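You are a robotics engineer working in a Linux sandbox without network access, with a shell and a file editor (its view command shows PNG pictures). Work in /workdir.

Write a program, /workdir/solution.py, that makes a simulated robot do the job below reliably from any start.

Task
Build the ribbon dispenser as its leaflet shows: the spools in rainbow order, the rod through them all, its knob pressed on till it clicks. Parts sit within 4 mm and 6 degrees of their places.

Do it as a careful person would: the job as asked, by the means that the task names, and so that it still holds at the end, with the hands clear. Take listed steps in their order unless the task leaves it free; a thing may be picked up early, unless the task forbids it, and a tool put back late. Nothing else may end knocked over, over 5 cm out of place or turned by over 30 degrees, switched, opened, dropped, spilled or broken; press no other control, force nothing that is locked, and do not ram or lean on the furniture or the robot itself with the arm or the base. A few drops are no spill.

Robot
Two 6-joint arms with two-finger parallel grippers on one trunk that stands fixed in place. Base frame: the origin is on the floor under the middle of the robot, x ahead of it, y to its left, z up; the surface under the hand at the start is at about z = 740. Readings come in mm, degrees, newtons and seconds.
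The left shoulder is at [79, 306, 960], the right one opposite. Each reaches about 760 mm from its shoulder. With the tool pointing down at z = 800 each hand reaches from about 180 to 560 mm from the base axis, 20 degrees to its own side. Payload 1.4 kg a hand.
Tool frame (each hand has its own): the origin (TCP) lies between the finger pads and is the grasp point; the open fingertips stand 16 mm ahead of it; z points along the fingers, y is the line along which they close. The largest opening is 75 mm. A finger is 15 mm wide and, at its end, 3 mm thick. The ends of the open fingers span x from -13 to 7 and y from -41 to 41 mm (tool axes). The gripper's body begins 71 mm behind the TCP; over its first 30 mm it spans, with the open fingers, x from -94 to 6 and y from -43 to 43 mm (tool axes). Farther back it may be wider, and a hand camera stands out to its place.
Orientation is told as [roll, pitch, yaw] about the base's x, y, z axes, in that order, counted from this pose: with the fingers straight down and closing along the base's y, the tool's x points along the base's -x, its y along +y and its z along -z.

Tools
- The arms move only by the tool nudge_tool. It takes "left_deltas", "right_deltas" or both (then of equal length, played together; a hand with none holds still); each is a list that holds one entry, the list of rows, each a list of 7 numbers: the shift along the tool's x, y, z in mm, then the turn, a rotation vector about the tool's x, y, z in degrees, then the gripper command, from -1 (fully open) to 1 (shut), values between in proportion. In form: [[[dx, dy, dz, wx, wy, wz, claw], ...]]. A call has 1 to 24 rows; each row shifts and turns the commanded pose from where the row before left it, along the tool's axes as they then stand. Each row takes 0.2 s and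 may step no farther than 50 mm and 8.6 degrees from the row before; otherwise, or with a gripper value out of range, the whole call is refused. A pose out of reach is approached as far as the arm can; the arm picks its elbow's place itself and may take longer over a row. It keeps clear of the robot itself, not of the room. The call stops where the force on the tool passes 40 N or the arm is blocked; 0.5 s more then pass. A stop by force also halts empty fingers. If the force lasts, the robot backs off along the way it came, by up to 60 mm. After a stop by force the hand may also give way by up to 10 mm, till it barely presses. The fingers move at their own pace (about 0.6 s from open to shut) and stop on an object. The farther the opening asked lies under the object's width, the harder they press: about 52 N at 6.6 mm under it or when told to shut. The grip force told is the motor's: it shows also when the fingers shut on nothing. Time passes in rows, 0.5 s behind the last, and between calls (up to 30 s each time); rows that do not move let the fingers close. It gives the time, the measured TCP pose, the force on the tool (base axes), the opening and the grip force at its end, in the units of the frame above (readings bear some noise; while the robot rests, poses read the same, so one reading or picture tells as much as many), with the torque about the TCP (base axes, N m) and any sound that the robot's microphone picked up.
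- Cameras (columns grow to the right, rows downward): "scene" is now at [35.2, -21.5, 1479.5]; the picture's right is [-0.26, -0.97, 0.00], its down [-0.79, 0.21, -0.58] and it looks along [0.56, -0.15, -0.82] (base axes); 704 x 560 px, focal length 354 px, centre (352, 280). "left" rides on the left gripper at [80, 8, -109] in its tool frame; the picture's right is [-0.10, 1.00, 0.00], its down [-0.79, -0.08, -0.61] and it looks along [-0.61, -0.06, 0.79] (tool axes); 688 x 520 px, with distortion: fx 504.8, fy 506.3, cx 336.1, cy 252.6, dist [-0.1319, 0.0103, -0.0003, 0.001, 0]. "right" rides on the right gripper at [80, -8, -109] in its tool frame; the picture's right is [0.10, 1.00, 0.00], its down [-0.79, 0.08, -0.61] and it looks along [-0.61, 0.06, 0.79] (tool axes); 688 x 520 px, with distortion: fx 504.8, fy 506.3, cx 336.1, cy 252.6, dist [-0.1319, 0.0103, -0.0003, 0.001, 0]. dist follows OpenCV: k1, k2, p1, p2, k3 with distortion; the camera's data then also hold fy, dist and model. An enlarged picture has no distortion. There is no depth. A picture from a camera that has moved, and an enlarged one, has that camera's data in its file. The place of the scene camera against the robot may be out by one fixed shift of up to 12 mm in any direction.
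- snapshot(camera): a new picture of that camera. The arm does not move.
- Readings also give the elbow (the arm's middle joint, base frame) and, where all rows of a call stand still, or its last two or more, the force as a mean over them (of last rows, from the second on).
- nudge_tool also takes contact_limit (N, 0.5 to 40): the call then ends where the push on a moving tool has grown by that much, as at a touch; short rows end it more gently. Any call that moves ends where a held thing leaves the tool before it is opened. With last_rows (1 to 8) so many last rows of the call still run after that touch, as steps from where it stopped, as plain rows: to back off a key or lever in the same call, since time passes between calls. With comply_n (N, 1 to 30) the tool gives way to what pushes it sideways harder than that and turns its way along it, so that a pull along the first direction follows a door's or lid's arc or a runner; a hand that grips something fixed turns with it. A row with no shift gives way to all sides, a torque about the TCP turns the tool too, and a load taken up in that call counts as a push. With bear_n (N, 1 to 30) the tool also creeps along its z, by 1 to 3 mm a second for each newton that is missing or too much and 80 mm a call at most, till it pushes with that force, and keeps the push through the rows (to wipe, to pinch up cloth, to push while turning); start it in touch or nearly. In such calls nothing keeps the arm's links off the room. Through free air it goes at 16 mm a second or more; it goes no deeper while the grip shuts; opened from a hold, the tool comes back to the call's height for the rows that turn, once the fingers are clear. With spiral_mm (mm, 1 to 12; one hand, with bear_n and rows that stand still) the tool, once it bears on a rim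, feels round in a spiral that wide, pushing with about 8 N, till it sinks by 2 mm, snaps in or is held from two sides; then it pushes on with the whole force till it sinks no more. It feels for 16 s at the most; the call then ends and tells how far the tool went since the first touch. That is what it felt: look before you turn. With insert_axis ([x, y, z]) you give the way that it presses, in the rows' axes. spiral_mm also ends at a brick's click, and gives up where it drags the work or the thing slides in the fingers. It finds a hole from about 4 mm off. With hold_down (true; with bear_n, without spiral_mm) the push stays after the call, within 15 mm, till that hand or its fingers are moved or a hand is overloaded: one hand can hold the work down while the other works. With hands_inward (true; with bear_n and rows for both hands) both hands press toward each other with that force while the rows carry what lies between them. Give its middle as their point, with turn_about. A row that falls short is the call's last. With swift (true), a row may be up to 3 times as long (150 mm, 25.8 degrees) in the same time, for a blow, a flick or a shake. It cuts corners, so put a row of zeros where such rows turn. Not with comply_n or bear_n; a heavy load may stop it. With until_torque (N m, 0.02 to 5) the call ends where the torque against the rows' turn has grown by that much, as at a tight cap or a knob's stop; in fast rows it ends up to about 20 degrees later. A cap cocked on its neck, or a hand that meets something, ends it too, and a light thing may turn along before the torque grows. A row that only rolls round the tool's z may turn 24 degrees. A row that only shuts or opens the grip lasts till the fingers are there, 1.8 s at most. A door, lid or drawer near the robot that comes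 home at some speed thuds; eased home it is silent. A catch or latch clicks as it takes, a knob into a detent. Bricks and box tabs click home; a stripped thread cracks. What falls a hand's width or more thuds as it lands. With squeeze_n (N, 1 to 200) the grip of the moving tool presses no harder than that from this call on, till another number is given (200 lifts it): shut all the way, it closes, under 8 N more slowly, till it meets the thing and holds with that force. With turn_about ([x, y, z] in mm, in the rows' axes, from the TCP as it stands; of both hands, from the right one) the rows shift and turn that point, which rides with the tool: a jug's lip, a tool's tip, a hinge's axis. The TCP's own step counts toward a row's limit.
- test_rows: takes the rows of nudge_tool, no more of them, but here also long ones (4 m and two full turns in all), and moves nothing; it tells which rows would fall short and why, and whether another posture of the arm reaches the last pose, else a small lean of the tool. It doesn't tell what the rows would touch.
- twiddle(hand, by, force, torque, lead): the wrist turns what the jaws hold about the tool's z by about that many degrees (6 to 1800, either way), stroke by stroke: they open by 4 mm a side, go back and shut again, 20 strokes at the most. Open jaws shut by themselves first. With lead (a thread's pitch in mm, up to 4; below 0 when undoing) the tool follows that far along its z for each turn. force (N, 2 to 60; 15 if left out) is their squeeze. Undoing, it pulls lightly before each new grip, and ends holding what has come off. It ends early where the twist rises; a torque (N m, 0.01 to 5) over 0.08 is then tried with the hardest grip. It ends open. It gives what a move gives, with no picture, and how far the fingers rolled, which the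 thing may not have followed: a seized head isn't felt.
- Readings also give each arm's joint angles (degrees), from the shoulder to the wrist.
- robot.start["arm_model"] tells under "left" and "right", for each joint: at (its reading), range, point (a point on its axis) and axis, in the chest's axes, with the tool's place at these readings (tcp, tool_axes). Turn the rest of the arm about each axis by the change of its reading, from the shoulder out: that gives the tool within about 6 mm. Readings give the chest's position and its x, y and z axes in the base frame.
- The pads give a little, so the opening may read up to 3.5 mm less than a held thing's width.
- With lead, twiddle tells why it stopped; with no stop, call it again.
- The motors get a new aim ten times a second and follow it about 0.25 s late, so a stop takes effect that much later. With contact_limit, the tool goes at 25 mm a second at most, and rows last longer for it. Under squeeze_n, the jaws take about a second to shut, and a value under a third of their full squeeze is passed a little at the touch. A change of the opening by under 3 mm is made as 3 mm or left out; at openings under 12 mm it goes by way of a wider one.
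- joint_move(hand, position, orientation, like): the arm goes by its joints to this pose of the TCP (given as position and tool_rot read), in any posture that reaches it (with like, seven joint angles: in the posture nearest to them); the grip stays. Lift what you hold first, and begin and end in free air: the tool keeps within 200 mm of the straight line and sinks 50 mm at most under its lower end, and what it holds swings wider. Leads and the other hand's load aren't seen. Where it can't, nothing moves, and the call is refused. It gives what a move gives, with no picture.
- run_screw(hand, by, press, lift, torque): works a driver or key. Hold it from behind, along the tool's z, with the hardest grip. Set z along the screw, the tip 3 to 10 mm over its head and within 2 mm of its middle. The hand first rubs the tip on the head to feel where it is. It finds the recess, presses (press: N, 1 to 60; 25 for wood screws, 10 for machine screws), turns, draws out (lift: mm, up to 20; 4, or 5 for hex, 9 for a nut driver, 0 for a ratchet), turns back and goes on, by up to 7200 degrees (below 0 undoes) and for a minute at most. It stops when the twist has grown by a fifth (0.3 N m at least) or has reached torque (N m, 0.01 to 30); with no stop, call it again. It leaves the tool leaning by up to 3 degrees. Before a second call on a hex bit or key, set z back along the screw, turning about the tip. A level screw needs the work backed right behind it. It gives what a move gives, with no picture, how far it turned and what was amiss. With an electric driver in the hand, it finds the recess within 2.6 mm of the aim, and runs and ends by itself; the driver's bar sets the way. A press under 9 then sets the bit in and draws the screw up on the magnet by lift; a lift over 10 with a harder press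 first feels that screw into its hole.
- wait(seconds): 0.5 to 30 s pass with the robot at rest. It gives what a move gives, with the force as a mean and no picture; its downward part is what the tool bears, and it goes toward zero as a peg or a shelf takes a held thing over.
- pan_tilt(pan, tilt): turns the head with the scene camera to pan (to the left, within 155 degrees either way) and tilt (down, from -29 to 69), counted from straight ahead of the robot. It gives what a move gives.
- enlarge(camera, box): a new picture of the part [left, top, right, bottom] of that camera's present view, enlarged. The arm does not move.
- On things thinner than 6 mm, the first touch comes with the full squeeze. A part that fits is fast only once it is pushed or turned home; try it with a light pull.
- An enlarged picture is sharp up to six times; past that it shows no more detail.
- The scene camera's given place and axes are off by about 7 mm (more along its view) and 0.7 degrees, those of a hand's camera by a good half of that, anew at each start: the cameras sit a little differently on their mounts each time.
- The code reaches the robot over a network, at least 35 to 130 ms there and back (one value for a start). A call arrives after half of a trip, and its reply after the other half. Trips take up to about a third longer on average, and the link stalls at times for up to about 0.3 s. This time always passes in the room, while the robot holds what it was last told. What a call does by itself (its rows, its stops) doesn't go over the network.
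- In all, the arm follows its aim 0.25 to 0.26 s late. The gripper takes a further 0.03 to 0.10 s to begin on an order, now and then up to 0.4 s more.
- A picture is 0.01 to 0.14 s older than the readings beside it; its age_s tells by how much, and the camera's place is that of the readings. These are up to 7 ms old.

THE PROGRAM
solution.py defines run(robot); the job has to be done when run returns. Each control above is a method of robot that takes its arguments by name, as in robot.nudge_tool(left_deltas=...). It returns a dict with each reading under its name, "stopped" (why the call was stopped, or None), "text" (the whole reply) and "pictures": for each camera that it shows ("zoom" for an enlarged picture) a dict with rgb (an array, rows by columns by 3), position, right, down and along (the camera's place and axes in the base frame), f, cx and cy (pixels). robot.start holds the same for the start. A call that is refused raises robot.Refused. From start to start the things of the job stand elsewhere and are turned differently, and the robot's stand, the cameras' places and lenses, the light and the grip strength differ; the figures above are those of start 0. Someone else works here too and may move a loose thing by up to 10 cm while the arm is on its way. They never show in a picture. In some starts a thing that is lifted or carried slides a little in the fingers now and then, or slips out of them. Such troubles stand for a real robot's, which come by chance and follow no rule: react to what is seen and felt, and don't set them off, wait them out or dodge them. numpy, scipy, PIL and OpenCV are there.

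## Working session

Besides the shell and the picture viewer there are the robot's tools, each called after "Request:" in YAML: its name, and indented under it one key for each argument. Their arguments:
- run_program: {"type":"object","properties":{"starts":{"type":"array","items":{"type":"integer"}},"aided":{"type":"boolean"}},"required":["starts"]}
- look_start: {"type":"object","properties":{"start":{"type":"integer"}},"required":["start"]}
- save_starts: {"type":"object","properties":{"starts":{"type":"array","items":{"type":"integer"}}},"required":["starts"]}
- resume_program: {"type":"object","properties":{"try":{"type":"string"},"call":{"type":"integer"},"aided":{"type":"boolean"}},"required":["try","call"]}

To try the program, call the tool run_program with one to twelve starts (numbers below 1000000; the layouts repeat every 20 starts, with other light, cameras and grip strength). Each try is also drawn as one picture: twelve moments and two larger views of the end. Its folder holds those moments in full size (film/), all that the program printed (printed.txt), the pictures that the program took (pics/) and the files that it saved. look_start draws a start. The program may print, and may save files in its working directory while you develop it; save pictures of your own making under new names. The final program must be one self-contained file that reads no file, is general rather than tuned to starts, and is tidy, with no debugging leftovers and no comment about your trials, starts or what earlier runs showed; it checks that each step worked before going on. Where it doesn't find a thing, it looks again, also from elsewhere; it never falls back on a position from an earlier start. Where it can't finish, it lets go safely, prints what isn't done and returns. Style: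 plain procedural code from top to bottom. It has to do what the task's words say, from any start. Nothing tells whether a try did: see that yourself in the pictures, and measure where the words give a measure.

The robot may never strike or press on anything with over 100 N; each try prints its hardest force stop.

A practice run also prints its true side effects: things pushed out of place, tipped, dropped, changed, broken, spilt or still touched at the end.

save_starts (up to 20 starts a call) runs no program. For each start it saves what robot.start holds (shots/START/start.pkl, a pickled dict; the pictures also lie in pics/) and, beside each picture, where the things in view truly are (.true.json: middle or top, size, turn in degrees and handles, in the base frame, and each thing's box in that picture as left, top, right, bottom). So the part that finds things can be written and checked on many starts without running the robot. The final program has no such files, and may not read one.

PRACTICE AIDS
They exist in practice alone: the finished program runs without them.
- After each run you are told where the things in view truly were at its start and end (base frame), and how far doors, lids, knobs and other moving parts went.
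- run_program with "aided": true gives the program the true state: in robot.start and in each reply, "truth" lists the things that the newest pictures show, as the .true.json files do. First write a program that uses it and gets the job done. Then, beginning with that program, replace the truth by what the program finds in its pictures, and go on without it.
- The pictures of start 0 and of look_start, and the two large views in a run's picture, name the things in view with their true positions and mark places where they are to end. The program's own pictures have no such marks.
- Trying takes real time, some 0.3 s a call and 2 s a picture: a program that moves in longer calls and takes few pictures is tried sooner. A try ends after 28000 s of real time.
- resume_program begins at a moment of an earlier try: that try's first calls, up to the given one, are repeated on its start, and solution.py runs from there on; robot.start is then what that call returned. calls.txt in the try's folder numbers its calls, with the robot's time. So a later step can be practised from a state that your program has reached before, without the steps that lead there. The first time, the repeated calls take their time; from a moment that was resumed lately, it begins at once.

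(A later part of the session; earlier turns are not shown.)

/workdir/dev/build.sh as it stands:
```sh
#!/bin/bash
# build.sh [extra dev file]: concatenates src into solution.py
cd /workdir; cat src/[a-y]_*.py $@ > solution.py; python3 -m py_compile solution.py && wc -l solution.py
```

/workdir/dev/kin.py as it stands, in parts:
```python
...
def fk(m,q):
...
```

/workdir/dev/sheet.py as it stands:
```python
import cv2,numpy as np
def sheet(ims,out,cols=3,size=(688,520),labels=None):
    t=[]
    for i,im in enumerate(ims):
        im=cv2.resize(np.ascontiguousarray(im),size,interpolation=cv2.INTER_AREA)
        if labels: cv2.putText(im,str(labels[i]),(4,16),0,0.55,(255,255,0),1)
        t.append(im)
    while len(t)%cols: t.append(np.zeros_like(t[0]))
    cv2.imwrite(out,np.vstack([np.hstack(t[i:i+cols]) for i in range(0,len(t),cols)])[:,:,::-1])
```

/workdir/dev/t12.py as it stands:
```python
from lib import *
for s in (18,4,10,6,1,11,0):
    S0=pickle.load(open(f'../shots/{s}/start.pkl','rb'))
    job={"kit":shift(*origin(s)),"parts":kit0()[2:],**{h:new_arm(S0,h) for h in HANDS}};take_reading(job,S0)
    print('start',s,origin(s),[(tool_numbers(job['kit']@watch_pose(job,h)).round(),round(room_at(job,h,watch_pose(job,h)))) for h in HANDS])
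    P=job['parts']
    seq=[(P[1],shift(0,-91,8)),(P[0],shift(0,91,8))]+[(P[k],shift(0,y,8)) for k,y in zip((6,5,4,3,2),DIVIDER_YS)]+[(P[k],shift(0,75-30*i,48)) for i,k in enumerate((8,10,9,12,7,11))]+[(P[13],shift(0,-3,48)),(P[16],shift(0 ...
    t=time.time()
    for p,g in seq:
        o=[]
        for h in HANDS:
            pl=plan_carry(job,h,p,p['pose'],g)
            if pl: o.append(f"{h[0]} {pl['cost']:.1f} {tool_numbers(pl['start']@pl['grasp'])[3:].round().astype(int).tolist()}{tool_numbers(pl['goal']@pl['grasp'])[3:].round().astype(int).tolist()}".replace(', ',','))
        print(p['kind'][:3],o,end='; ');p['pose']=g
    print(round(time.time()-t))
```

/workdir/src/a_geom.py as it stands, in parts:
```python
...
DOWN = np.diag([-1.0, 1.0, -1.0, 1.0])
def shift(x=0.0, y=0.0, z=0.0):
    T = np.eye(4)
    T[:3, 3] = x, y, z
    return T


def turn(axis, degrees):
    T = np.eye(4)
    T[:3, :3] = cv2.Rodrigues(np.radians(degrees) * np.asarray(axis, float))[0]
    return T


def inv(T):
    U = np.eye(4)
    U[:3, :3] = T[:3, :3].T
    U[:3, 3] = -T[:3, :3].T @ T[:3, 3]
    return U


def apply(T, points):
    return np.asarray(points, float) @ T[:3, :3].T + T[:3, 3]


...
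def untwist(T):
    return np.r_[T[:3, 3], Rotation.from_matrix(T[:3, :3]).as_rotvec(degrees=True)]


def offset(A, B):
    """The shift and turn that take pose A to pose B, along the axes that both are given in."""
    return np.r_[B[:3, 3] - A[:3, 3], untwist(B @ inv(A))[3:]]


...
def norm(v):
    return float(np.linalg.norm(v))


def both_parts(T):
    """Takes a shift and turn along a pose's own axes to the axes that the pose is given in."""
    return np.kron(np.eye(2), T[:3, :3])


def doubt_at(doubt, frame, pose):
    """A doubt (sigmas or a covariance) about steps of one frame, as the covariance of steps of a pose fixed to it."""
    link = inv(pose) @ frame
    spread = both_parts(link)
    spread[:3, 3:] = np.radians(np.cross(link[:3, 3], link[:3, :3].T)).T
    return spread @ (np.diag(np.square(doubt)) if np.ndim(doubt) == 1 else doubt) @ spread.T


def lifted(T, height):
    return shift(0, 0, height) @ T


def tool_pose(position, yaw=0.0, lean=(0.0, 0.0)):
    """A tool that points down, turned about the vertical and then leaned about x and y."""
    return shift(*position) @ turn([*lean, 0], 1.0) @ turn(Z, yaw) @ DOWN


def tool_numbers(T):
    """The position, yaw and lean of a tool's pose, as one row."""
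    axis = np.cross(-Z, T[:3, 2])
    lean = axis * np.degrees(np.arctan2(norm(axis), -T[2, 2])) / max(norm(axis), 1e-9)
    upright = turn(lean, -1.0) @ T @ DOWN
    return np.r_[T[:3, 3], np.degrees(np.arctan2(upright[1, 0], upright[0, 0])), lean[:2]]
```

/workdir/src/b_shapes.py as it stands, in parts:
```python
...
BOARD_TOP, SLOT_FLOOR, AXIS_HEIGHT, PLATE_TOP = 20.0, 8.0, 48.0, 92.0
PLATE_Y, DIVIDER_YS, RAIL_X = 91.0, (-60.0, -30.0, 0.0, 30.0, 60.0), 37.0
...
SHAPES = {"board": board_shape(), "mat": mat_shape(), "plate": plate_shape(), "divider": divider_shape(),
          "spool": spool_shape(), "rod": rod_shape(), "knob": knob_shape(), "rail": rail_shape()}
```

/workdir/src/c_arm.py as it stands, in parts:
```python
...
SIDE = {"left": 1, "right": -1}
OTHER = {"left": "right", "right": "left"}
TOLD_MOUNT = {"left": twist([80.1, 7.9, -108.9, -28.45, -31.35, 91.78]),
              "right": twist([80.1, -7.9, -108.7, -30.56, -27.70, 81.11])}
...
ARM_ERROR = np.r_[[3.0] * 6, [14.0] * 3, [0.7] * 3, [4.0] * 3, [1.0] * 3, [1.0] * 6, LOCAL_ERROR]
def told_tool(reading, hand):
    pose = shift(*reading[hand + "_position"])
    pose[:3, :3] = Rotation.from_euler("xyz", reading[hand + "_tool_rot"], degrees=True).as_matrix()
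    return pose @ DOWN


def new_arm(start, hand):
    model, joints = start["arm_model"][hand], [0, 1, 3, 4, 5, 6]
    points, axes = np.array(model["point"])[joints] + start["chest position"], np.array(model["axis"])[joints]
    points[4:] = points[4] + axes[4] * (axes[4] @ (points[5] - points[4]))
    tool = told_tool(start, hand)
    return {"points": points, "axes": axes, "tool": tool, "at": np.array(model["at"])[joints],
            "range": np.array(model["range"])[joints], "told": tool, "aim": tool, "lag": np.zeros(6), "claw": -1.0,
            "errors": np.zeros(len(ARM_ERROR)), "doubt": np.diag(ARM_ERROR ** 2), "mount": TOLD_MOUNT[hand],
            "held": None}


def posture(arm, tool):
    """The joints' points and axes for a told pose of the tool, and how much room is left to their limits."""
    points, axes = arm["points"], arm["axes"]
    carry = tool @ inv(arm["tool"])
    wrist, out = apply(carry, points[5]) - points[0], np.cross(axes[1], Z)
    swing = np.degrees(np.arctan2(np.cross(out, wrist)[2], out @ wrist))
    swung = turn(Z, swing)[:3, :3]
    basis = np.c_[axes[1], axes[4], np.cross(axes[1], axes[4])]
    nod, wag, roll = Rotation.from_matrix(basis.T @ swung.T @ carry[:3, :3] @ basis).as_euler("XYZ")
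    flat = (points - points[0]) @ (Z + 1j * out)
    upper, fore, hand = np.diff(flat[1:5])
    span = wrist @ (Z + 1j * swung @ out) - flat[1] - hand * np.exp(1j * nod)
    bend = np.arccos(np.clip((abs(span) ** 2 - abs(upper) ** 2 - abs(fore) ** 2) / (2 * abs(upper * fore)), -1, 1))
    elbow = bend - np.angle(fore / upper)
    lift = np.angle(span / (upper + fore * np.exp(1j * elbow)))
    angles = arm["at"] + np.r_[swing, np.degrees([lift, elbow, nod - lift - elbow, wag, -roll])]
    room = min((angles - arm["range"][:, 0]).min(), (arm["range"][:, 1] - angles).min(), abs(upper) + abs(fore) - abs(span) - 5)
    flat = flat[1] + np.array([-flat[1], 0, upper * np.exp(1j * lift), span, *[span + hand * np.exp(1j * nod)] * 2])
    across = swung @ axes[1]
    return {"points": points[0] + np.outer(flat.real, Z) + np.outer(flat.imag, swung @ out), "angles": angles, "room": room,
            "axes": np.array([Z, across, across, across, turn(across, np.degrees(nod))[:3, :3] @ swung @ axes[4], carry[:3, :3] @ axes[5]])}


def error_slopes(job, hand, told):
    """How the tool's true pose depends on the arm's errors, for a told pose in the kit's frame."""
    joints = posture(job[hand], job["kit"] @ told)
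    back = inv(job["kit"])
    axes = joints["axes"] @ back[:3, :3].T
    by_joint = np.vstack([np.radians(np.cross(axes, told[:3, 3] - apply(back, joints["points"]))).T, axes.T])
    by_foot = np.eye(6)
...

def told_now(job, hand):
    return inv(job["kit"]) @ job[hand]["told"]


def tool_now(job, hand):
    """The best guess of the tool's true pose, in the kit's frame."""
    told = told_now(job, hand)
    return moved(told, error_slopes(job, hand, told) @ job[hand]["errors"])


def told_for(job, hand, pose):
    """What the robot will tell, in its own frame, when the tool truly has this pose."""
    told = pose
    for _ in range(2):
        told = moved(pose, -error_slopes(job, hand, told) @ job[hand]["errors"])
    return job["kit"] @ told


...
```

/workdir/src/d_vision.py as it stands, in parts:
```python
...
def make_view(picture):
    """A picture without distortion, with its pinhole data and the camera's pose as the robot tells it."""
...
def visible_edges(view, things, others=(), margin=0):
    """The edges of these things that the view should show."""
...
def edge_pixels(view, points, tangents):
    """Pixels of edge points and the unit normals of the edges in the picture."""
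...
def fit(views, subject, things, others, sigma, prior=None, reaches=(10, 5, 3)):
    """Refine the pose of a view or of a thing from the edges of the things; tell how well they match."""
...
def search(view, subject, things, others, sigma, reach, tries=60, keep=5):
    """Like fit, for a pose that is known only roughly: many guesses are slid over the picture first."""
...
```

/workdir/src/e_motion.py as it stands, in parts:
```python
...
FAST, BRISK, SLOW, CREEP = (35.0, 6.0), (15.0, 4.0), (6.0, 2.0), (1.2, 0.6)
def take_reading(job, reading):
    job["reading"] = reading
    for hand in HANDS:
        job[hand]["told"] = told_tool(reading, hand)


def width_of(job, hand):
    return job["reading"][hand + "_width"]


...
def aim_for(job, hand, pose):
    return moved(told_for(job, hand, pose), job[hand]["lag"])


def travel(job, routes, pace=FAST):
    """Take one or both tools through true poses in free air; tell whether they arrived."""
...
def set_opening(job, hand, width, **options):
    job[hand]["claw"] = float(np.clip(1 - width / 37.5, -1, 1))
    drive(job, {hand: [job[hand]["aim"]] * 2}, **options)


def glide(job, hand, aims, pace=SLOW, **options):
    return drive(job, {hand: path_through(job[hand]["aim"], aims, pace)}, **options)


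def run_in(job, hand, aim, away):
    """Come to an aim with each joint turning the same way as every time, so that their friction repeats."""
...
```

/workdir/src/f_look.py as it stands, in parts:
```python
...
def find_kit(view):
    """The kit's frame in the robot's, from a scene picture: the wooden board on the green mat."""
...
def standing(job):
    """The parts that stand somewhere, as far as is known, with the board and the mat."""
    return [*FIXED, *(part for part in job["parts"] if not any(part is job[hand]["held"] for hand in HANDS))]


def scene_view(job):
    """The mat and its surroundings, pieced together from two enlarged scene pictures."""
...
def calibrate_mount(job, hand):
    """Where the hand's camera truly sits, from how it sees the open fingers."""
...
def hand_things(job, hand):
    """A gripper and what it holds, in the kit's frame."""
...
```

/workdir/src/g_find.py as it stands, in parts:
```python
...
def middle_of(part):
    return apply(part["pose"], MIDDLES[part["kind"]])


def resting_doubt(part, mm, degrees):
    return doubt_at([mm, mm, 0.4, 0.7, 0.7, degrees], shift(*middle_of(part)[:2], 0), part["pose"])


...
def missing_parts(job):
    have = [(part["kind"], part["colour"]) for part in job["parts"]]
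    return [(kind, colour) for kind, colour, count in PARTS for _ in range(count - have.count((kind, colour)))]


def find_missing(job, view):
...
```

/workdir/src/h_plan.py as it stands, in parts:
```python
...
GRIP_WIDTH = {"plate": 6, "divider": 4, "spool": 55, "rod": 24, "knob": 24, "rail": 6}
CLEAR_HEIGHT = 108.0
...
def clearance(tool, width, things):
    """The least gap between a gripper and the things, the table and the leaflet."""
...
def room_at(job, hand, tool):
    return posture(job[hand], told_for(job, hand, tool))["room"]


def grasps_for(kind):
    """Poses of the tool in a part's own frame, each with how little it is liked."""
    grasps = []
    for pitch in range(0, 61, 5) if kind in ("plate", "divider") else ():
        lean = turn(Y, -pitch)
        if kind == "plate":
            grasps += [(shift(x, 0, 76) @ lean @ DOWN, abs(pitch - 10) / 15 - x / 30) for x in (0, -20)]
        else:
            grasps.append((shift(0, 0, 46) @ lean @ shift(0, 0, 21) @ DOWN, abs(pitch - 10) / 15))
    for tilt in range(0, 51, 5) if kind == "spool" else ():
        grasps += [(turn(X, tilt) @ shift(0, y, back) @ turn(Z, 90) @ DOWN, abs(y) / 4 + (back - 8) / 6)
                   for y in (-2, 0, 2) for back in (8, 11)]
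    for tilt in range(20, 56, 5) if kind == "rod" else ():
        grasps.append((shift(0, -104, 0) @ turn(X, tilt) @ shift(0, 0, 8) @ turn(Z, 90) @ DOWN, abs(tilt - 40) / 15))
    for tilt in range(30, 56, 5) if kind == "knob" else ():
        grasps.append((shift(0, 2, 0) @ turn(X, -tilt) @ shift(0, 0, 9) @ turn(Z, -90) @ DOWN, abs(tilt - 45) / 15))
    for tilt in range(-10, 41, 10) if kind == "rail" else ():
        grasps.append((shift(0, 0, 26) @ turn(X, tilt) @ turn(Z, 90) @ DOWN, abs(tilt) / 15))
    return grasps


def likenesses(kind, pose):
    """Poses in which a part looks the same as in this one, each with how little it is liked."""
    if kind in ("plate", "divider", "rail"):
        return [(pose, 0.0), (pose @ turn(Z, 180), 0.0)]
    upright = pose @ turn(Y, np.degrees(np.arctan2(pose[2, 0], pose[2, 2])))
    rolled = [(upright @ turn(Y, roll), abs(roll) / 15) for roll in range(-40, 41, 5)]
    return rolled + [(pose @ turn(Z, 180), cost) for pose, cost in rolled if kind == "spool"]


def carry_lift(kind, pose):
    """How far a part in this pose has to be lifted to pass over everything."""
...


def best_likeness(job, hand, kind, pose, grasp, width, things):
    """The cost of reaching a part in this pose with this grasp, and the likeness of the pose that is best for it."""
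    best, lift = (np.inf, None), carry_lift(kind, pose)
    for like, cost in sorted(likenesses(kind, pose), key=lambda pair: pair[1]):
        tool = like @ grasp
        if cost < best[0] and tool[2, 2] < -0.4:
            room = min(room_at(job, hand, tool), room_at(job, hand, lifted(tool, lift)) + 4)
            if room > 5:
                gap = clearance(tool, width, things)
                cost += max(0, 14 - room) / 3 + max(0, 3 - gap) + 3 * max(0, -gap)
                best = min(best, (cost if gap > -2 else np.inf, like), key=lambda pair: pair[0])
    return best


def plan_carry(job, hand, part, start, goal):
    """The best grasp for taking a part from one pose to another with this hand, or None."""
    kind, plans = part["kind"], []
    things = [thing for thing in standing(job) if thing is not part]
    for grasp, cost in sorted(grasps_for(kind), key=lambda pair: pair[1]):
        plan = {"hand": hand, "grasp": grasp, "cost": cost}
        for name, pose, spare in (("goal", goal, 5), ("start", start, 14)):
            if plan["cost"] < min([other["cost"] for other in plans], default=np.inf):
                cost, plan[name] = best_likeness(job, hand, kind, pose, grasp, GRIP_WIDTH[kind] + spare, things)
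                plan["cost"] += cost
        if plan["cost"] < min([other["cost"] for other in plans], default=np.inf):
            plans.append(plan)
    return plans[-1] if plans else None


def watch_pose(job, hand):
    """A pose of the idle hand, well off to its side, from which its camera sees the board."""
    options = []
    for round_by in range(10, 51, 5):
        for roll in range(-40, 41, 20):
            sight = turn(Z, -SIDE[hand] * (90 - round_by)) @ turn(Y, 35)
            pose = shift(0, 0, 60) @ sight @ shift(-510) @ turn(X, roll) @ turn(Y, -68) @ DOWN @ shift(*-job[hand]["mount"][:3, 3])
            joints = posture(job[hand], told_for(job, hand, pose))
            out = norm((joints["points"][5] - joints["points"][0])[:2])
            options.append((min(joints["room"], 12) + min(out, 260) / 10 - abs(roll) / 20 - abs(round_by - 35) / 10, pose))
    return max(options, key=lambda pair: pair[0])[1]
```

```bash
cd /workdir; python3 - <<'EOF'
p='src/c_arm.py';s=open(p).read()
a=s.index('def new_arm');b=s.index('def told_now')
s=s[:a]+'''def new_arm(start, hand):
    """An arm's state. Its geometry is given in its own plane: axes across, out and up, and joints as up + i out."""
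    model, joints = start["arm_model"][hand], [0, 1, 3, 4, 5, 6]
    points, axes = np.array(model["point"])[joints] + start["chest position"], np.array(model["axis"])[joints]
    wrist = points[4] + axes[4] * (axes[4] @ (points[5] - points[4]))
    plane = shift(*points[0])
    plane[:3, :3] = np.c_[axes[1], np.cross(Z, axes[1]), Z]
    tool = told_tool(start, hand)
    last_link = inv(tool) @ shift(*wrist - points[0]) @ plane
    return {"plane": plane, "joints": apply(inv(plane), [*points[:4], wrist]) @ (0, -1j, 1), "last link": last_link,
            "at": np.array(model["at"])[joints], "range": np.array(model["range"])[joints],
            "told": tool, "aim": tool, "lag": np.zeros(6), "claw": -1.0, "mount": TOLD_MOUNT[hand],
            "errors": np.zeros(len(ARM_ERROR)), "doubt": np.diag(ARM_ERROR ** 2), "held": None}


def joint_turns(arm, tool):
    """How far each joint is from its start (radians) for a told pose of the tool, and the room left to the limits."""
    link = inv(arm["plane"]) @ tool @ arm["last link"]
    swing = np.arctan2(link[0, 3], -link[1, 3])
    link = turn(Z, -np.degrees(swing)) @ link
    nod, wag, roll = np.arctan2(-link[1, 2], link[2, 2]), np.arcsin(np.clip(link[0, 2], -1, 1)), np.arctan2(link[0, 1], link[0, 0])
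    shoulder, upper, fore, hand = np.diff(arm["joints"])
    span = link[2, 3] - 1j * link[1, 3] - shoulder - hand * np.exp(1j * nod)
    bend = np.arccos(min(1, (abs(span) ** 2 - abs(upper) ** 2 - abs(fore) ** 2) / (2 * abs(upper * fore))))
    elbow = bend - np.angle(fore / upper)
    lift = np.angle(span / (upper + fore * np.exp(1j * elbow)))
    turns = np.array([swing, lift, elbow, nod - lift - elbow, wag, roll])
    angles = arm["at"] + np.degrees(turns)
    return turns, min((angles - arm["range"][:, 0]).min(), (arm["range"][:, 1] - angles).min(), abs(upper) + abs(fore) - abs(span) - 5)


def joint_axes(arm, tool):
    """A point on each joint's axis and the axis itself, for a told pose of the tool."""
    turns = joint_turns(arm, tool)[0]
    plane, nods = arm["plane"] @ turn(Z, np.degrees(turns[0])), np.cumsum([0, *turns[1:4]])
    flat = np.cumsum([0, *np.diff(arm["joints"]) * np.exp(1j * nods), 0])
    axes = np.array([Z, X, X, X, (0, np.cos(nods[3]), np.sin(nods[3]))]) @ plane[:3, :3].T
    return apply(plane, np.c_[np.zeros(6), -flat.imag, flat.real]), np.vstack([axes, -(tool @ arm["last link"])[:3, 2]])


def error_slopes(job, hand, told):
    """How the tool's true pose depends on the arm's errors, for a told pose in the kit's frame."""
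    points, axes = joint_axes(job[hand], job["kit"] @ told)
    points, axes = apply(inv(job["kit"]), points), axes @ job["kit"][:3, :3]
    by_joint = np.vstack([np.radians(np.cross(axes, told[:3, 3] - points)).T, axes.T])
    by_foot = np.eye(6)
    by_foot[:3, 3:] = np.radians(np.cross(np.eye(3), told[:3, 3])).T
    return np.hstack([by_joint, by_foot, both_parts(told), by_joint * by_joint[2] / np.radians(300), np.eye(6)])


'''+s[b:]
open(p,'w').write(s)
p='src/h_plan.py';s=open(p).read()
s=s.replace('''    return posture(job[hand], told_for(job, hand, tool))["room"]
''','''    """The room (degrees or mm) that a true pose of the tool leaves to the limits of the arm."""
    rough = joint_turns(job[hand], job["kit"] @ tool)[1]
    return joint_turns(job[hand], told_for(job, hand, tool))[1] if -12 < rough < 35 else rough
''')
s=s.replace('''            joints = posture(job[hand], told_for(job, hand, pose))
            out = norm((joints["points"][5] - joints["points"][0])[:2])
            options.append((min(joints["room"], 12) +''','''            points = joint_axes(job[hand], job["kit"] @ pose)[0]
            out = norm((points[5] - points[0])[:2])
            options.append((min(room_at(job, hand, pose), 12) +''')
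s=s.replace('''    """The cost of reaching a part in this pose with this grasp, and the likeness of the pose that is best for it."""
    best, lift = (np.inf, None), carry_lift(kind, pose)
    for like, cost in sorted(likenesses(kind, pose), key=lambda pair: pair[1]):
        tool = like @ grasp
        if cost < best[0] and tool[2, 2] < -0.4:
            room = min(room_at(job, hand, tool), room_at(job, hand, lifted(tool, lift)) + 4)
            if room > 5:
                gap = clearance(tool, width, things)
                cost += max(0, 14 - room) / 3 + max(0, 3 - gap) + 3 * max(0, -gap)
                best = min(best, (cost if gap > -2 else np.inf, like), key=lambda pair: pair[0])
    return best
''','''    """The cost, if under a limit, of reaching a part with this grasp, and the likeness of its pose that is best for it."""
    best, lift = (limit, None), carry_lift(kind, likes[0][0])
    for like, cost in likes:
        tool = like @ grasp
        if cost < best[0] and tool[2, 2] < -0.4:
            room = room_at(job, hand, lifted(tool, lift)) + 4
            room = min(room, room_at(job, hand, tool)) if room > 5 else room
            cost += max(0, 14 - room) / 3
            if room > 5 and cost < best[0]:
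                gap = clearance(tool, width, things)
                cost += max(0, 3 - gap) + 3 * max(0, -gap)
                best = (cost, like) if gap > -2 and cost < best[0] else best
    return best
''').replace('def best_likeness(job, hand, kind, pose, grasp, width, things):','def best_likeness(job, hand, kind, likes, grasp, width, things, limit):')
a=s.index('    kind, plans = part');b=s.index('def watch_pose')
s=s[:a]+'''    kind, best = part["kind"], None
    things = [thing for thing in standing(job) if thing is not part]
    ends = ("goal", likenesses(kind, goal), 5), ("start", likenesses(kind, start), 14)
    for grasp, cost in sorted(grasps_for(kind), key=lambda pair: pair[1]):
        plan = {"hand": hand, "grasp": grasp, "cost": cost}
        for name, likes, spare in ends:
            limit = (best["cost"] if best else 30) - plan["cost"]
            cost, plan[name] = best_likeness(job, hand, kind, likes, grasp, GRIP_WIDTH[kind] + spare, things, limit)
            plan["cost"] += cost
            if plan[name] is None:
                break
        else:
            best = plan
    return best


'''+s[b:]
s=s.replace('for roll in range(-40, 41, 5)]','for roll in (0, -5, 5, -10, 10, -20, 20, -30, 30, -40, 40)]')
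s=s.replace('''    return rolled + [(pose @ turn(Z, 180), cost) for pose, cost in rolled if kind == "spool"]''','''    return [(pose @ turn(Z, flip), cost) for pose, cost in rolled for flip in ((0, 180) if kind == "spool" else (0,))]''')
open(p,'w').write(s)
EOF
cd dev; cat > t8.py <<'EOF'
from lib import *
O=pickle.load(open('o7.pkl','rb'));S0=pickle.load(open('../shots/4/start.pkl','rb'));j=[0,1,3,4,5,6]
from kin import fk
for o in O[:3]+O[-2:]:
    arm=new_arm(S0,o[1]);T=told_tool(o[5],o[1]);t,r=joint_turns(arm,T);P,A=joint_axes(arm,T);f=fk(S0['arm_model'][o[1]],o[4])
    print(np.degrees(t)+arm['at']-o[4][j],r,np.abs(A-f[3]).max(),np.abs(np.cross(P-f[2],A)).max())
EOF
python3 t8.py; sed -i 's/(18,4,10,6,1,11,0)/(18,4,10,6,11)/' t12.py; timeout 500 python3 -u t12.py
```

```text
[-0.   -0.23  0.45 -1.27 -0.15 -0.25] 64.15169801714151 0.014929655987315122 1.337866784306117
[-0.04 -0.19  0.32 -0.87 -0.26 -0.07] 54.17449257356919 0.014488627095578068 0.9753651126160361
[ 0.02  0.08 -0.02  0.32  0.77 -0.43] 15.172417518922032 0.015869500853383026 1.1503600972425216
[-90.5    0.06  -0.2    0.37  25.52  88.28] 19.333755492307915 2.0 0.6082832685327153
[-130.8     0.16   -0.15    0.35   35.87   45.47] 29.45389887324238 2.0 0.8760054740054546
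start 18 [370. -70. 746.] [(array([ 237.,  191., 1049.,  -27.,  -40.,   -6.]), 11), (array([ 287., -349., 1051.,   75.,   32.,   -9.]), -10)]
pla ['l 2.3 [0,0,-45][0,0,-45]']; pla ['l 0.0 [0,0,-10][0,0,-10]']; div ['l 1.3 [0,0,-30][0,0,-30]', 'r 1.4 [0,0,-30][0,0,-30]']; div ['l 0.7 [0,0,-20][0,0,-20]', 'r 2.7 [0,0,-50][0,0,-50]']; div ['l 0.3 [0,0,-15][0,0,-15]', 'r 1.7 [0,0,-35][0,0,-35]']; div ['l 0.0 [0,0,-10][0,0,-10]', 'r 2.3 [0,0,-45][0,0,-45]']; div ['l 0.0 [0,0,-10][0,0,-10]', 'r 3.3 [0,0,-60][0,0,-60]']; spo ['r 2.1 [-90,-40,0][90,40,0]']; spo ['r 1.0 [90,25,0][90,25,0]']; spo ['r 1.0 [-90,-25,0][90,25,0]']; spo ['r 1.0 [-90,-25,0][90,25,0]']; spo ['r 1.0 [90,25,0][90,25,0]']; spo ['r 1.0 [90,0,0][90,0,0]']; rod ['r 0.9 [90,40,0][90,40,0]']; kno []; rai ['r 0.0 [90,0,0][90,0,0]']; rai ['r 0.0 [-90,0,0][90,0,0]']; 19
start 4 [520. -70. 746.] [(array([ 346.,  164., 1051.,  -55.,  -27.,  -19.]), 27), (array([ 346., -304., 1051.,   55.,   27.,  -19.]), 12)]
pla ['l 6.3 [0,0,-60][0,0,-60]']; pla ['l 1.3 [0,0,-30][0,0,-30]']; div ['l 3.0 [0,0,-55][0,0,-55]', 'r 3.0 [0,0,-55][0,0,-55]']; div ['l 2.7 [0,0,-50][0,0,-50]']; div ['l 2.0 [0,0,-40][0,0,-40]', 'r 3.3 [0,0,-60][0,0,-60]']; div ['l 1.7 [0,0,-35][0,0,-35]']; div ['l 1.3 [0,0,-30][0,0,-30]']; spo ['r 2.1 [-90,-40,0][90,40,0]']; spo ['r 2.5 [92,25,-9][91,25,-5]']; spo ['r 1.0 [-90,-30,0][90,30,0]']; spo ['r 1.7 [-92,-25,-9][90,25,0]']; spo ['r 1.0 [90,25,0][90,25,0]']; spo ['r 2.5 [90,0,-10][90,0,-5]']; rod ['r 0.9 [90,40,0][90,40,0]']; kno ['l 1.0 [-90,-45,0][-90,-45,0]']; rai ['r 4.1 [-90,-40,0][90,40,0]']; rai ['r 0.7 [90,10,0][90,10,0]']; 15
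start 10 [ 470. -120.  746.] [(array([ 318.,  128., 1051.,  -60.,  -29.,  -17.]), 27), (array([ 307., -365., 1047.,   76.,   26.,  -24.]), 8)]
pla []; pla ['l 1.3 [0,0,-30][0,0,-30]']; div ['l 3.3 [0,0,-60][0,0,-60]', 'r 1.7 [0,0,-35][0,0,-35]']; div ['l 2.8 [0,0,-50][0,0,-50]', 'r 2.3 [0,0,-45][0,0,-45]']; div ['l 2.3 [0,0,-45][0,0,-45]', 'r 2.0 [0,0,-40][0,0,-40]']; div ['l 1.7 [0,0,-35][0,0,-35]', 'r 2.7 [0,0,-50][0,0,-50]']; div ['l 1.3 [0,0,-30][0,0,-30]', 'r 3.3 [0,0,-60][0,0,-60]']; spo ['r 2.1 [-90,-40,0][90,40,0]']; spo ['r 1.0 [-90,-15,0][90,15,0]']; spo ['r 1.0 [-90,-25,0][90,25,0]']; spo ['r 1.0 [-90,-25,0][90,25,0]']; spo ['r 1.0 [90,25,0][90,25,0]']; spo ['r 1.3 [90,0,-5][90,0,0]']; rod ['r 0.9 [90,40,0][90,40,0]']; kno ['l 1.0 [-90,-45,0][-90,-45,0]']; rai ['r 0.7 [90,-10,0][-90,10,0]']; rai ['r 0.0 [90,0,0][90,0,0]']; 17
start 6 [420.  30. 746.] [(array([ 341.,  319., 1040., -113.,  -34.,  -21.]), 12), (array([ 350., -256., 1047.,   96.,   32.,  -14.]), 14)]
pla ['l 4.5 [0,0,-60][0,0,-60]']; pla ['l 0.0 [0,0,-10][0,0,-10]']; div ['l 1.1 [0,0,0][180,0,0]']; div ['l 0.7 [0,0,0][180,0,0]']; div ['l 0.8 [0,0,-10][0,0,-10]']; div ['l 0.0 [0,0,-10][0,0,-10]']; div ['l 0.0 [0,0,-10][0,0,-10]']; spo ['r 2.1 [90,40,0][90,40,0]']; spo ['l 8.6 [-97,-26,-28][-90,-25,0]', 'r 1.0 [90,25,0][90,25,0]']; spo ['r 1.0 [90,25,0][90,25,0]']; spo ['r 1.0 [90,25,0][90,25,0]']; spo ['l 2.3 [-94,-20,-19][-90,-20,0]', 'r 1.0 [90,25,0][90,25,0]']; spo ['l 16.1 [-103,-47,-23][-90,-45,0]', 'r 1.0 [90,0,0][90,0,0]']; rod ['r 0.9 [90,40,0][90,40,0]']; kno ['l 1.0 [-90,-45,0][-90,-45,0]']; rai ['l 2.7 [-90,-40,0][-90,-40,0]', 'r 1.3 [90,20,0][90,20,0]']; rai ['l 3.5 [-90,-30,0][-90,-30,0]', 'r 0.6 [90,0,0][90,0,0]']; 19
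start 11 [520. -20. 746.] [(array([ 346.,  214., 1051.,  -55.,  -27.,  -19.]), 22), (array([ 346., -254., 1051.,   55.,   27.,  -19.]), 18)]
pla ['l 3.0 [0,0,-55][0,0,-55]']; pla ['l 1.0 [0,0,-25][0,0,-25]']; div ['l 2.6 [0,0,-45][0,0,-45]']; div ['l 2.0 [0,0,-40][0,0,-40]']; div ['l 1.5 [0,0,-30][0,0,-30]']; div ['l 1.3 [0,0,-30][0,0,-30]']; div ['l 1.0 [0,0,-25][0,0,-25]']; spo ['r 2.8 [90,40,0][92,40,-4]']; spo ['r 3.7 [92,25,-9][92,25,-9]']; spo ['r 1.8 [-90,-30,0][91,30,-5]']; spo ['r 1.7 [-93,-30,-9][90,30,0]']; spo ['l 14.3 [-101,-42,-25][-92,-40,-4]', 'r 1.0 [90,25,0][90,25,0]']; spo ['r 3.3 [90,5,-10][90,5,-5]']; rod ['r 0.9 [90,40,0][90,40,0]']; kno ['l 1.0 [-90,-45,0][-90,-45,0]']; rai []; rai ['r 1.3 [90,20,0][90,20,0]']; 21
```

```bash
cd /workdir; python3 - <<'EOF'
p='src/c_arm.py';s=open(p).read()
s=s.replace('''"at": np.array(model["at"])[joints], "range": np.array(model["range"])[joints],''','''"limits": np.sort((np.array(model["range"]).T - model["at"])[:, joints] * senses, axis=0),''')
s=s.replace('''    tool = told_tool(start, hand)
    last_link''','''    senses = np.sign(np.sum(axes @ plane[:3, :3] * (Z, X, X, X, Y, -Z), axis=1))
    tool = told_tool(start, hand)
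    last_link''')
s=s.replace('''    angles = arm["at"] + np.degrees(turns)
    return turns, min((angles - arm["range"][:, 0]).min(), (arm["range"][:, 1] - angles).min(), abs(upper) + abs(fore) - abs(span) - 5)''','''    low, high = arm["limits"] - np.degrees(turns)
    return turns, min(-low.max(), high.min(), abs(upper) + abs(fore) - abs(span) - 5)''')
open(p,'w').write(s)
p='src/h_plan.py';s=open(p).read()
s=s.replace('''        grasps.append((shift(0, 0, 26) @ turn(X, tilt) @ turn(Z, 90) @ DOWN, abs(tilt) / 15))''','''        grasps += [(shift(0, y, 26) @ turn(X, tilt) @ turn(Z, 90) @ DOWN, abs(tilt) / 15 - y / 20) for y in (0, -25, -50)]''')
open(p,'w').write(s)
EOF
cd dev; python3 -c "
import pickle;print(pickle.load(open('../shots/0/start.pkl','rb'))['arm_model']['left'])"; sed -i 's/(18,4,10,6,11)/(18,4,10,6,11,0)/; s/tolist()}{tool_numbers(pl\[.goal.\]@pl\[.grasp.\])\[3:\].round().astype(int).tolist()}/tolist()}/' t12.py; timeout 500 python3 -u t12.py
```

```text
{'at': [-17.98, 6.32, 0.0, 100.85, 72.51, 90.53, -17.92], 'range': [[-148.0, 173.0], [-88.0, 118.0], [0.0, 0.0], [2.0, 175.0], [-88.0, 88.0], [2.0, 178.0], [-118.0, 118.0]], 'point': [[60.0, 300.0, -40.9], [79.0, 306.2, 0.0], [79.0, 306.2, 0.0], [106.7, 315.1, 262.4], [346.2, 392.9, 247.4], [384.1, 405.2, 173.6], [346.6, 393.4, 138.1]], 'axis': [[0.0, 0.0, -1.0], [-0.3087, 0.9512, 0.0], [0.0, 0.0, 0.0], [-0.3087, 0.9512, 0.0], [-0.3087, 0.9512, 0.0], [0.9511, 0.3087, 0.0056], [-0.0025, -0.0105, 0.9999]], 'slides': [False, False, False, False, False, False, False], 'tcp': [303.0, 394.7, 7.0], 'tool_axes': [[-1.0, -0.0011, -0.0025], [-0.0011, 0.9999, 0.0105], [0.0025, 0.0105, -0.9999]]}
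start 18 [370. -70. 746.] [(array([ 287.,  209., 1051.,  -75.,  -32.,   -9.]), 12), (array([ 287., -349., 1051.,   75.,   32.,   -9.]), -10)]
pla ['l 2.3 [0,0,-45]']; pla ['l 0.0 [0,0,-10]']; div ['l 1.3 [0,0,-30]', 'r 1.4 [0,0,-30]']; div ['l 0.7 [0,0,-20]', 'r 2.7 [0,0,-50]']; div ['l 0.3 [0,0,-15]', 'r 1.7 [0,0,-35]']; div ['l 0.0 [0,0,-10]', 'r 2.3 [0,0,-45]']; div ['l 0.0 [0,0,-10]', 'r 3.3 [0,0,-60]']; spo ['r 2.1 [-90,-40,0]']; spo ['l 16.3 [-101,-42,-25]', 'r 1.0 [90,25,0]']; spo ['r 1.0 [-90,-25,0]']; spo ['r 1.0 [-90,-25,0]']; spo ['l 11.8 [-98,-31,-27]', 'r 1.0 [90,25,0]']; spo ['r 1.0 [90,0,0]']; rod ['r 0.9 [90,40,0]']; kno ['l 1.0 [-90,-45,0]']; rai ['l 5.3 [-90,-40,0]', 'r 0.0 [90,0,0]']; rai ['l 5.2 [-90,-40,0]', 'r 0.0 [-90,0,0]']; 23
start 4 [520. -70. 746.] [(array([ 346.,  164., 1051.,  -55.,  -27.,  -19.]), 27), (array([ 346., -304., 1051.,   55.,   27.,  -19.]), 12)]
pla ['l 6.3 [0,0,-60]']; pla ['l 1.3 [0,0,-30]']; div ['l 3.0 [0,0,-55]', 'r 3.0 [0,0,-55]']; div ['l 2.7 [0,0,-50]']; div ['l 2.0 [0,0,-40]', 'r 3.3 [0,0,-60]']; div ['l 1.7 [0,0,-35]']; div ['l 1.3 [0,0,-30]']; spo ['r 2.1 [-90,-40,0]']; spo ['r 2.5 [92,25,-9]']; spo ['r 1.0 [-90,-30,0]']; spo ['r 1.7 [-92,-25,-9]']; spo ['r 1.0 [90,25,0]']; spo ['r 2.5 [90,0,-10]']; rod ['r 0.9 [90,40,0]']; kno ['l 1.0 [-90,-45,0]']; rai ['r 4.0 [-90,-40,0]']; rai ['r 0.7 [90,10,0]']; 14
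start 10 [ 470. -120.  746.] [(array([ 318.,  128., 1051.,  -60.,  -29.,  -17.]), 27), (array([ 307., -365., 1047.,   76.,   26.,  -24.]), 8)]
pla []; pla ['l 1.3 [0,0,-30]']; div ['l 3.3 [0,0,-60]', 'r 1.7 [0,0,-35]']; div ['l 2.8 [0,0,-50]', 'r 2.3 [0,0,-45]']; div ['l 2.3 [0,0,-45]', 'r 2.0 [0,0,-40]']; div ['l 1.7 [0,0,-35]', 'r 2.7 [0,0,-50]']; div ['l 1.3 [0,0,-30]', 'r 3.3 [0,0,-60]']; spo ['r 2.1 [-90,-40,0]']; spo ['r 1.0 [-90,-15,0]']; spo ['r 1.0 [-90,-25,0]']; spo ['r 1.0 [-90,-25,0]']; spo ['r 1.0 [90,25,0]']; spo ['r 1.3 [90,0,-5]']; rod ['r 0.9 [90,40,0]']; kno ['l 1.0 [-90,-45,0]']; rai ['r 0.7 [90,-10,0]']; rai ['r 0.0 [90,0,0]']; 14
start 6 [420.  30. 746.] [(array([ 326.,  309., 1047.,  -91.,  -31.,  -16.]), 7), (array([ 350., -256., 1047.,   96.,   32.,  -14.]), 14)]
pla ['l 1.0 [0,0,-25]']; pla ['l 0.0 [0,0,-10]']; div ['l 0.3 [0,0,-15]']; div ['l 0.0 [0,0,-10]']; div ['l 0.0 [0,0,-10]']; div ['l 0.0 [0,0,-10]']; div ['l 0.0 [0,0,-10]']; spo ['r 2.1 [90,40,0]']; spo ['l 8.6 [-97,-26,-28]', 'r 1.0 [90,25,0]']; spo ['r 1.0 [90,25,0]']; spo ['r 1.0 [90,25,0]']; spo ['l 2.3 [-94,-20,-19]', 'r 1.0 [90,25,0]']; spo ['l 16.1 [-103,-47,-23]', 'r 1.0 [90,0,0]']; rod ['r 0.9 [90,40,0]']; kno ['l 1.0 [-90,-45,0]']; rai ['l 2.7 [-90,-40,0]', 'r 1.3 [90,20,0]']; rai ['l 2.0 [-90,-30,0]', 'r 0.6 [90,0,0]']; 17
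start 11 [520. -20. 746.] [(array([ 346.,  214., 1051.,  -55.,  -27.,  -19.]), 22), (array([ 346., -254., 1051.,   55.,   27.,  -19.]), 18)]
pla ['l 3.0 [0,0,-55]']; pla ['l 1.0 [0,0,-25]']; div ['l 2.6 [0,0,-45]']; div ['l 2.0 [0,0,-40]']; div ['l 1.5 [0,0,-30]']; div ['l 1.3 [0,0,-30]']; div ['l 1.0 [0,0,-25]']; spo ['r 2.8 [90,40,0]']; spo ['r 3.7 [92,25,-9]']; spo ['r 1.8 [-90,-30,0]']; spo ['r 1.7 [-93,-30,-9]']; spo ['l 14.3 [-101,-42,-25]', 'r 1.0 [90,25,0]']; spo ['r 3.3 [90,5,-10]']; rod ['r 0.9 [90,40,0]']; kno ['l 1.0 [-90,-45,0]']; rai ['r 7.9 [90,40,0]']; rai ['l 7.1 [-90,-40,0]', 'r 1.3 [90,20,0]']; 18
start 0 [ 420. -120.  746.] [(array([ 337.,  159., 1051.,  -75.,  -32.,   -9.]), 17), (array([ 302., -390., 1047.,   86.,   29.,  -19.]), -4)]
pla ['r 6.8 [0,0,-60]']; pla ['l 0.3 [0,0,-15]']; div ['l 3.0 [0,0,-55]', 'r 1.0 [0,0,-25]']; div ['l 2.3 [0,0,-45]', 'r 2.0 [0,0,-40]']; div ['l 1.7 [0,0,-35]', 'r 1.7 [0,0,-35]']; div ['l 1.3 [0,0,-30]', 'r 2.0 [0,0,-40]']; div ['l 0.7 [0,0,-20]', 'r 3.0 [0,0,-55]']; spo ['r 2.1 [-90,-40,0]']; spo ['r 1.0 [90,25,0]']; spo ['r 1.0 [-90,-25,0]']; spo ['r 1.0 [-90,-25,0]']; spo ['r 1.0 [90,25,0]']; spo ['r 1.0 [90,0,0]']; rod ['r 0.9 [90,40,0]']; kno ['l 1.0 [-90,-45,0]']; rai ['r 0.0 [90,0,0]']; rai ['r 0.0 [90,0,0]']; 17
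```

```bash
cd /workdir; python3 - <<'EOF'
p='src/h_plan.py';s=open(p).read()
s=s.replace('range(10, 51, 5)','range(10, 51, 10)').replace('range(-40, 41, 20)','range(-80, 81, 10)').replace('- abs(roll) / 20 -','- abs(roll) / 30 -')
open(p,'w').write(s)
EOF
cat > src/i_hands.py <<'EOF'


# ---------------------------------------------------------------- taking, lining up and letting go

GRIP_DOUBT = [1.5, 0.7, 1.5, 1.0, 1.5, 1.0]


def go_over(job, hand, pose):
    """Take the tool up, across and down to a pose, so that it and what it holds pass over everything."""
    now = tool_now(job, hand)
    points = np.vstack([apply(inv(now) @ thing["pose"], thing["shape"]["points"]) for thing in hand_things(job, hand)])
    route = [lifted(end, max(0, CLEAR_HEIGHT - apply(end, points)[:, 2].min())) for end in (now, pose)]
    job[hand]["watching"] = False
    return travel(job, {hand: [*route, pose]})


def stand_by(job, hand):
    if not job[hand].get("watching"):
        job[hand]["claw"] = -1.0
        go_over(job, hand, watch_pose(job, hand))
        job[hand]["watching"] = True


def look_at(job, hand, part, watched=False):
    """Measure a part, held or standing, with the hand's camera and perhaps the other's. Tell whether it was seen."""
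    views = [hand_view(job, hand)]
    if watched:
        views.append(hand_view(job, OTHER[hand], (middle_of(part) + (0, 0, BOARD_TOP)) / 2))
    views = [view for view in views if view["match"] > 0.45]
    others = [thing for thing in standing(job) + hand_things(job, "left") + hand_things(job, "right") if thing is not part]
    held, tool, prior = job[hand]["held"] is part, tool_now(job, hand), part["pose"]
    doubt = doubt_at(GRIP_DOUBT, tool, prior) if held else resting_doubt(part, 4, 3)
    result = fit(views, part, [part], others, doubt)
    if views and result["match"] < 0.65:
        first, part["pose"] = part["pose"], prior
        search(views[-1], part, [part], others, 9 * doubt, 50, 40, 4)
        second = fit(views, part, [part], others, 9 * doubt, prior)
        part["pose"], result = (part["pose"], second) if second["match"] > result["match"] + 0.05 else (first, result)
    part["quality"] = result["match"] * min(result["count"] / 15, 1)
    if part["quality"] < 0.45:
        part["pose"] = prior
        return False
    if held:
        job[hand]["grasp"] = inv(tool) @ part["pose"]
    return True


def holding(job, hand):
    return width_of(job, hand) > max(1.0, GRIP_WIDTH[job[hand]["held"]["kind"]] - 6)


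def take(job, part, plan):
    """Look at a part, close the fingers on it and tell whether they hold it."""
    hand, grasp, arm = plan["hand"], plan["grasp"], job[plan["hand"]]
    part["pose"] = plan["start"]
    stand_by(job, OTHER[hand])
    arm["claw"] = 1 - min(GRIP_WIDTH[part["kind"]] + 14, 75) / 37.5
    go_over(job, hand, lifted(part["pose"] @ grasp, 50))
    if not look_at(job, hand, part):
        return False
    travel(job, {hand: [lifted(part["pose"] @ grasp, 24)]}, BRISK)
    for _ in range(4):
        if not look_at(job, hand, part):
            return False
        if np.all(np.abs(offset(tool_now(job, hand), part["pose"] @ grasp)) < [1.2, 1.2, 1.2, 1.2, 1.2, 1.2]):
            break
        run_in(job, hand, aim_for(job, hand, part["pose"] @ grasp), 14 * Z)
    set_opening(job, hand, 0)
    arm["held"], arm["grasp"] = part, inv(tool_now(job, hand)) @ part["pose"]
    if not holding(job, hand):
        arm["held"] = None
        return False
    look_at(job, hand, part)
    return True


def aim_with(job, hand, pose):
    """The aim that takes the held part to a pose."""
    return aim_for(job, hand, pose @ inv(job[hand]["grasp"]))


def line_up(job, hand, target, away, tolerance):
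    """Bring the held part to a pose in free air, by sight."""
    part = job[hand]["held"]
    for _ in range(5):
        run_in(job, hand, aim_with(job, hand, target), away)
        if not holding(job, hand) or not look_at(job, hand, part, True):
            return False
        if np.all(np.abs(offset(part["pose"], target)) < tolerance):
            break
    return True


def let_go(job, hand, back=(0, 0, 45)):
    """Ease the push, open the fingers a little and draw them off."""
    arm, part = job[hand], job[hand]["held"]
    tool = tool_now(job, hand)
    part["pose"] = tool @ arm["grasp"]
    glide(job, hand, [aim_for(job, hand, tool)])
    set_opening(job, hand, GRIP_WIDTH[part["kind"]] + 8)
    arm["held"] = None
    glide(job, hand, [aim_for(job, hand, shift(*np.multiply(back, 0.4)) @ tool)])
    travel(job, {hand: [shift(*back) @ tool]}, BRISK)
EOF
cat > src/j_task.py <<'EOF'


# ---------------------------------------------------------------- the steps of the leaflet

def seat_sheet(job, hand, goal):
    """Put a plate or a divider into its slot: the near corner first, then up to the slot's end, then straight down."""
    def at(x, y, z, tilt):
        return shift(goal[0, 3] + x - 28, goal[1, 3] + y, BOARD_TOP + z) @ turn(Y, -tilt) @ shift(28, 0, 0) @ shift(*-goal[:3, 3]) @ goal

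    part = job[hand]["held"]
    for attempt in range(4):
        if not line_up(job, hand, at(1.5, 0, 3, 4), 12 * Z, [0.8, 0.3, 1.2, 0.6, 1.0, 0.5]):
            return False
        sweep = 2.5 + attempt
        way = [at(1.5, 0, -5, 4), at(1.5, sweep, -6, 4), at(1.5, -sweep, -6, 4), at(1.5, 0, -6, 4), at(-3, 0, -7, 4),
               at(-2, 0, -11, 3), at(0, 0, -14, 0), at(0, 0, -17, 0)]
        glide(job, hand, [aim_with(job, hand, pose) for pose in way], CREEP)
        if not holding(job, hand):
            return False
        look_at(job, hand, part, True)
        if offset(goal, part["pose"])[2] < 2:
            return True
    return False


def seat_spool(job, hand, goal):
    part = job[hand]["held"]
    for _ in range(4):
        if not line_up(job, hand, lifted(goal, 42), 12 * Z, [0.8, 0.5, 3, 1.0, 5, 1.0]):
            return False
        glide(job, hand, [aim_with(job, hand, lifted(goal, 6))], SLOW)
        glide(job, hand, [aim_with(job, hand, lifted(goal, -1.5))], CREEP)
        if not holding(job, hand):
            return False
        look_at(job, hand, part, True)
        if offset(goal, part["pose"])[2] < 3:
            return True
        glide(job, hand, [aim_with(job, hand, lifted(goal, 45))])
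    return False


SEATERS = {"plate": seat_sheet, "divider": seat_sheet, "spool": seat_spool}


def put(job, part, plan):
    hand = plan["hand"]
    if not take(job, part, plan):
        return False
    glide(job, hand, [aim_with(job, hand, lifted(part["pose"], 16))])
    go_over(job, hand, lifted(plan["goal"], carry_lift(part["kind"], plan["goal"])) @ inv(job[hand]["grasp"]))
    if not holding(job, hand) or not look_at(job, hand, part, True):
        return False
    seated = SEATERS[part["kind"]](job, hand, plan["goal"])
    let_go(job, hand)
    look_at(job, hand, part, True)
    return seated


def fill(job, kind, colour, goal, relays=()):
    loose = [part for part in job["parts"] if (part["kind"], part["colour"]) == (kind, colour) and part["goal"] is None]
    part = min(loose, key=lambda part: middle_of(part) @ (1, 0.1, 0))
    routes = [[plan_carry(job, hand, part, part["pose"], goal)] for hand in HANDS]
    if all(route[0] is None or route[0]["cost"] > 2.5 for route in routes):
        routes += [[plan_carry(job, hand, part, part["pose"], relay), plan_carry(job, OTHER[hand], part, relay, goal)]
                   for hand in HANDS for relay in relays]
    route = min((route for route in routes if all(route)), key=lambda route: max(plan["cost"] for plan in route) + len(route))
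    for plan in route:
        plan = plan_carry(job, plan["hand"], part, part["pose"], plan["goal"])
        if not put(job, part, plan):
            return False
    part["goal"] = goal
    return True


def begin(robot):
    job = {"robot": robot, "kit": np.eye(4), "parts": [], **{hand: new_arm(robot.start, hand) for hand in HANDS}}
    take_reading(job, robot.start)
    for hand in HANDS:
        calibrate_mount(job, hand)
    travel(job, {hand: [tool_pose((230, SIDE[hand] * 530, 1000), SIDE[hand] * 35)] for hand in HANDS})
    robot.pan_tilt(pan=0, tilt=62)
    job["scene"] = make_view(robot.snapshot(camera="scene")["pictures"]["scene"])
    job["kit"] = find_kit(job["scene"])
    find_missing(job, scene_view(job))
    for hand in HANDS:
        for y, lean in ((170, 5), (120, 25)):
            travel(job, {hand: [tool_pose((-60, SIDE[hand] * y, 190), -SIDE[hand] * (lean * 2 - 10), (0, -lean))]})
            hand_view(job, hand)
        stand_by(job, hand)
        hand_view(job, hand)
    return job


def steps():
    ends = [shift(0, y, SLOT_FLOOR) for y in (-PLATE_Y, PLATE_Y)]
    slots = [shift(0, y, SLOT_FLOOR) for y in DIVIDER_YS]
    return [*(("plate", "wood", goal, ends[k + 1:]) for k, goal in enumerate(ends)),
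            *(("divider", "white", goal, slots[k + 1:]) for k, goal in enumerate(slots)),
            *(("spool", colour, shift(0, 75 - 30 * k, AXIS_HEIGHT), []) for k, colour in enumerate(RAINBOW))]
EOF
cat > dev/z_dev.py <<'EOF'


# ======================= DEV ONLY
import pickle,os,json,time,traceback
CFG=json.load(open('/workdir/dev/cfg.json'))
np.set_printoptions(precision=2,suppress=True,linewidth=220)
LOG=None;CALLS=[0];NPIC=[0];VIEWS=[];T0=time.time()
def log(*a):
    print(*a,file=LOG,flush=True)
def fmt(v,n=1): return '['+' '.join(f'{x:.{n}f}' for x in v)+']'
class Counted:
    def __init__(s,r): s.r=r;s.start=r.start;s.Refused=r.Refused
    def __getattr__(s,n):
        f=getattr(s.r,n)
        def g(**k):
            CALLS[0]+=1;r=f(**k)
            t=r['text'].split('clock')[0].strip()
            if n=='nudge_tool' and (t or r['stopped']): log(f'   #{CALLS[0]} REMARK',r['stopped'],t[:300])
            for key in r:
                if 'sound' in key or 'heard' in key: log(f'   #{CALLS[0]} SOUND',r[key])
            return r
        return g
def draw(view,things,others,col,im):
    try: p,t,l=visible_edges(view,things,others)
    except ValueError: return
    if len(p):
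        for (u,v) in edge_pixels(view,p[~l],t[~l])[0]: cv2.circle(im,(int(u*16),int(v*16)),8,col,-1,cv2.LINE_AA,4)
_hv=hand_view
def hand_view(job,hand,spot=None):
    before=tool_now(job,hand);v=_hv(job,hand,spot);v['hand']=hand;v['call']=CALLS[0]
    v['jump']=offset(before,tool_now(job,hand));VIEWS.append(v);del VIEWS[:-4]
    if v['match']<0.6 or norm(v['jump'][:3])>4 or CFG.get('views'): log(f"     #{CALLS[0]} view {hand} m{v['match']:.2f} jump {fmt(v['jump'])}")
    if v['match']<0.5: save(job,v,None)
    return v
def save(job,v,part):
    im=np.clip(v['rgb'],0,255).astype(np.uint8);hands=hand_things(job,'left')+hand_things(job,'right')
    draw(v,[t for t in standing(job) if t is not part],hands,(0,255,255),im)
    if part is not None: draw(v,[part],[t for t in standing(job)+hands if t is not part],(0,255,0),im)
    cv2.imwrite(f"v{v['call']:04d}.jpg",im[:,:,::-1],[1,85])
_la=look_at
def look_at(job,hand,part,*a,**k):
    VIEWS.clear();g=job[hand].get('grasp');p0=part['pose'];r=_la(job,hand,part,*a,**k);held=job[hand]['held'] is part
    for v in VIEWS: save(job,v,part)
    log(f"   #{CALLS[0]} look {'held' if held else 'free'} {int(r)} q{part['quality']:.2f} m{fmt([v['match'] for v in VIEWS],2)} at {fmt(offset(np.eye(4),part['pose'] if part['pose'][0,0]>0 else part['pose']@turn(Z,180)))}",
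        ('slid '+fmt(untwist(job[hand]['grasp']@inv(g)))) if held else 'tool '+fmt(apply(inv(part['pose']),tool_now(job,hand)[:3,3])),f"w{width_of(job,hand):.1f} F{fmt(job['reading'][hand+'_ft_force'],0)}")
    return r
_take=take
def take(job,part,plan):
    log(f"  #{CALLS[0]} take {plan['hand']} {part['colour']} {part['kind']} cost {plan['cost']:.1f}",fmt(tool_numbers(plan['start']@plan['grasp']),0),'->',fmt(tool_numbers(plan['goal']@plan['grasp']),0))
    return _take(job,part,plan)
def checkpoint(job,k):
    pickle.dump((CALLS[0],k,job['robot'].start,{n:v for n,v in job.items() if n!='robot'}),open(f'ck{k:02d}.pkl','wb'))
    log(f'== step {k} at call {CALLS[0]} clock {job["reading"]["clock"]} real {time.time()-T0:.0f}')
def run(robot):
    global LOG
    LOG=open('log.txt','w');robot=Counted(robot);first=0
    try:
        if robot.start.get('clock',1)>0.5 or 'arm_model' not in robot.start:
            CALLS[0],first,robot.start,job=pickle.load(open(CFG['resume'],'rb'));job['robot']=robot
            for p in job['parts']: p['shape']=SHAPES[p['kind']]
        else:
            job=begin(robot);log('missing',missing_parts(job),'kit',fmt(untwist(job['kit'])))
        for k,step in enumerate(steps()):
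            if first<=k<CFG.get('last',99):
                checkpoint(job,k)
                if not fill(job,*step): print('FAILED',k);break
        else: checkpoint(job,min(CFG.get('last',99),k+1))
    except Exception:
        log(traceback.format_exc());print(traceback.format_exc()[-600:])
EOF
echo '{"last":3,"views":1}' > dev/cfg.json; dev/build.sh dev/z_dev.py
```

```text
1339 solution.py
```

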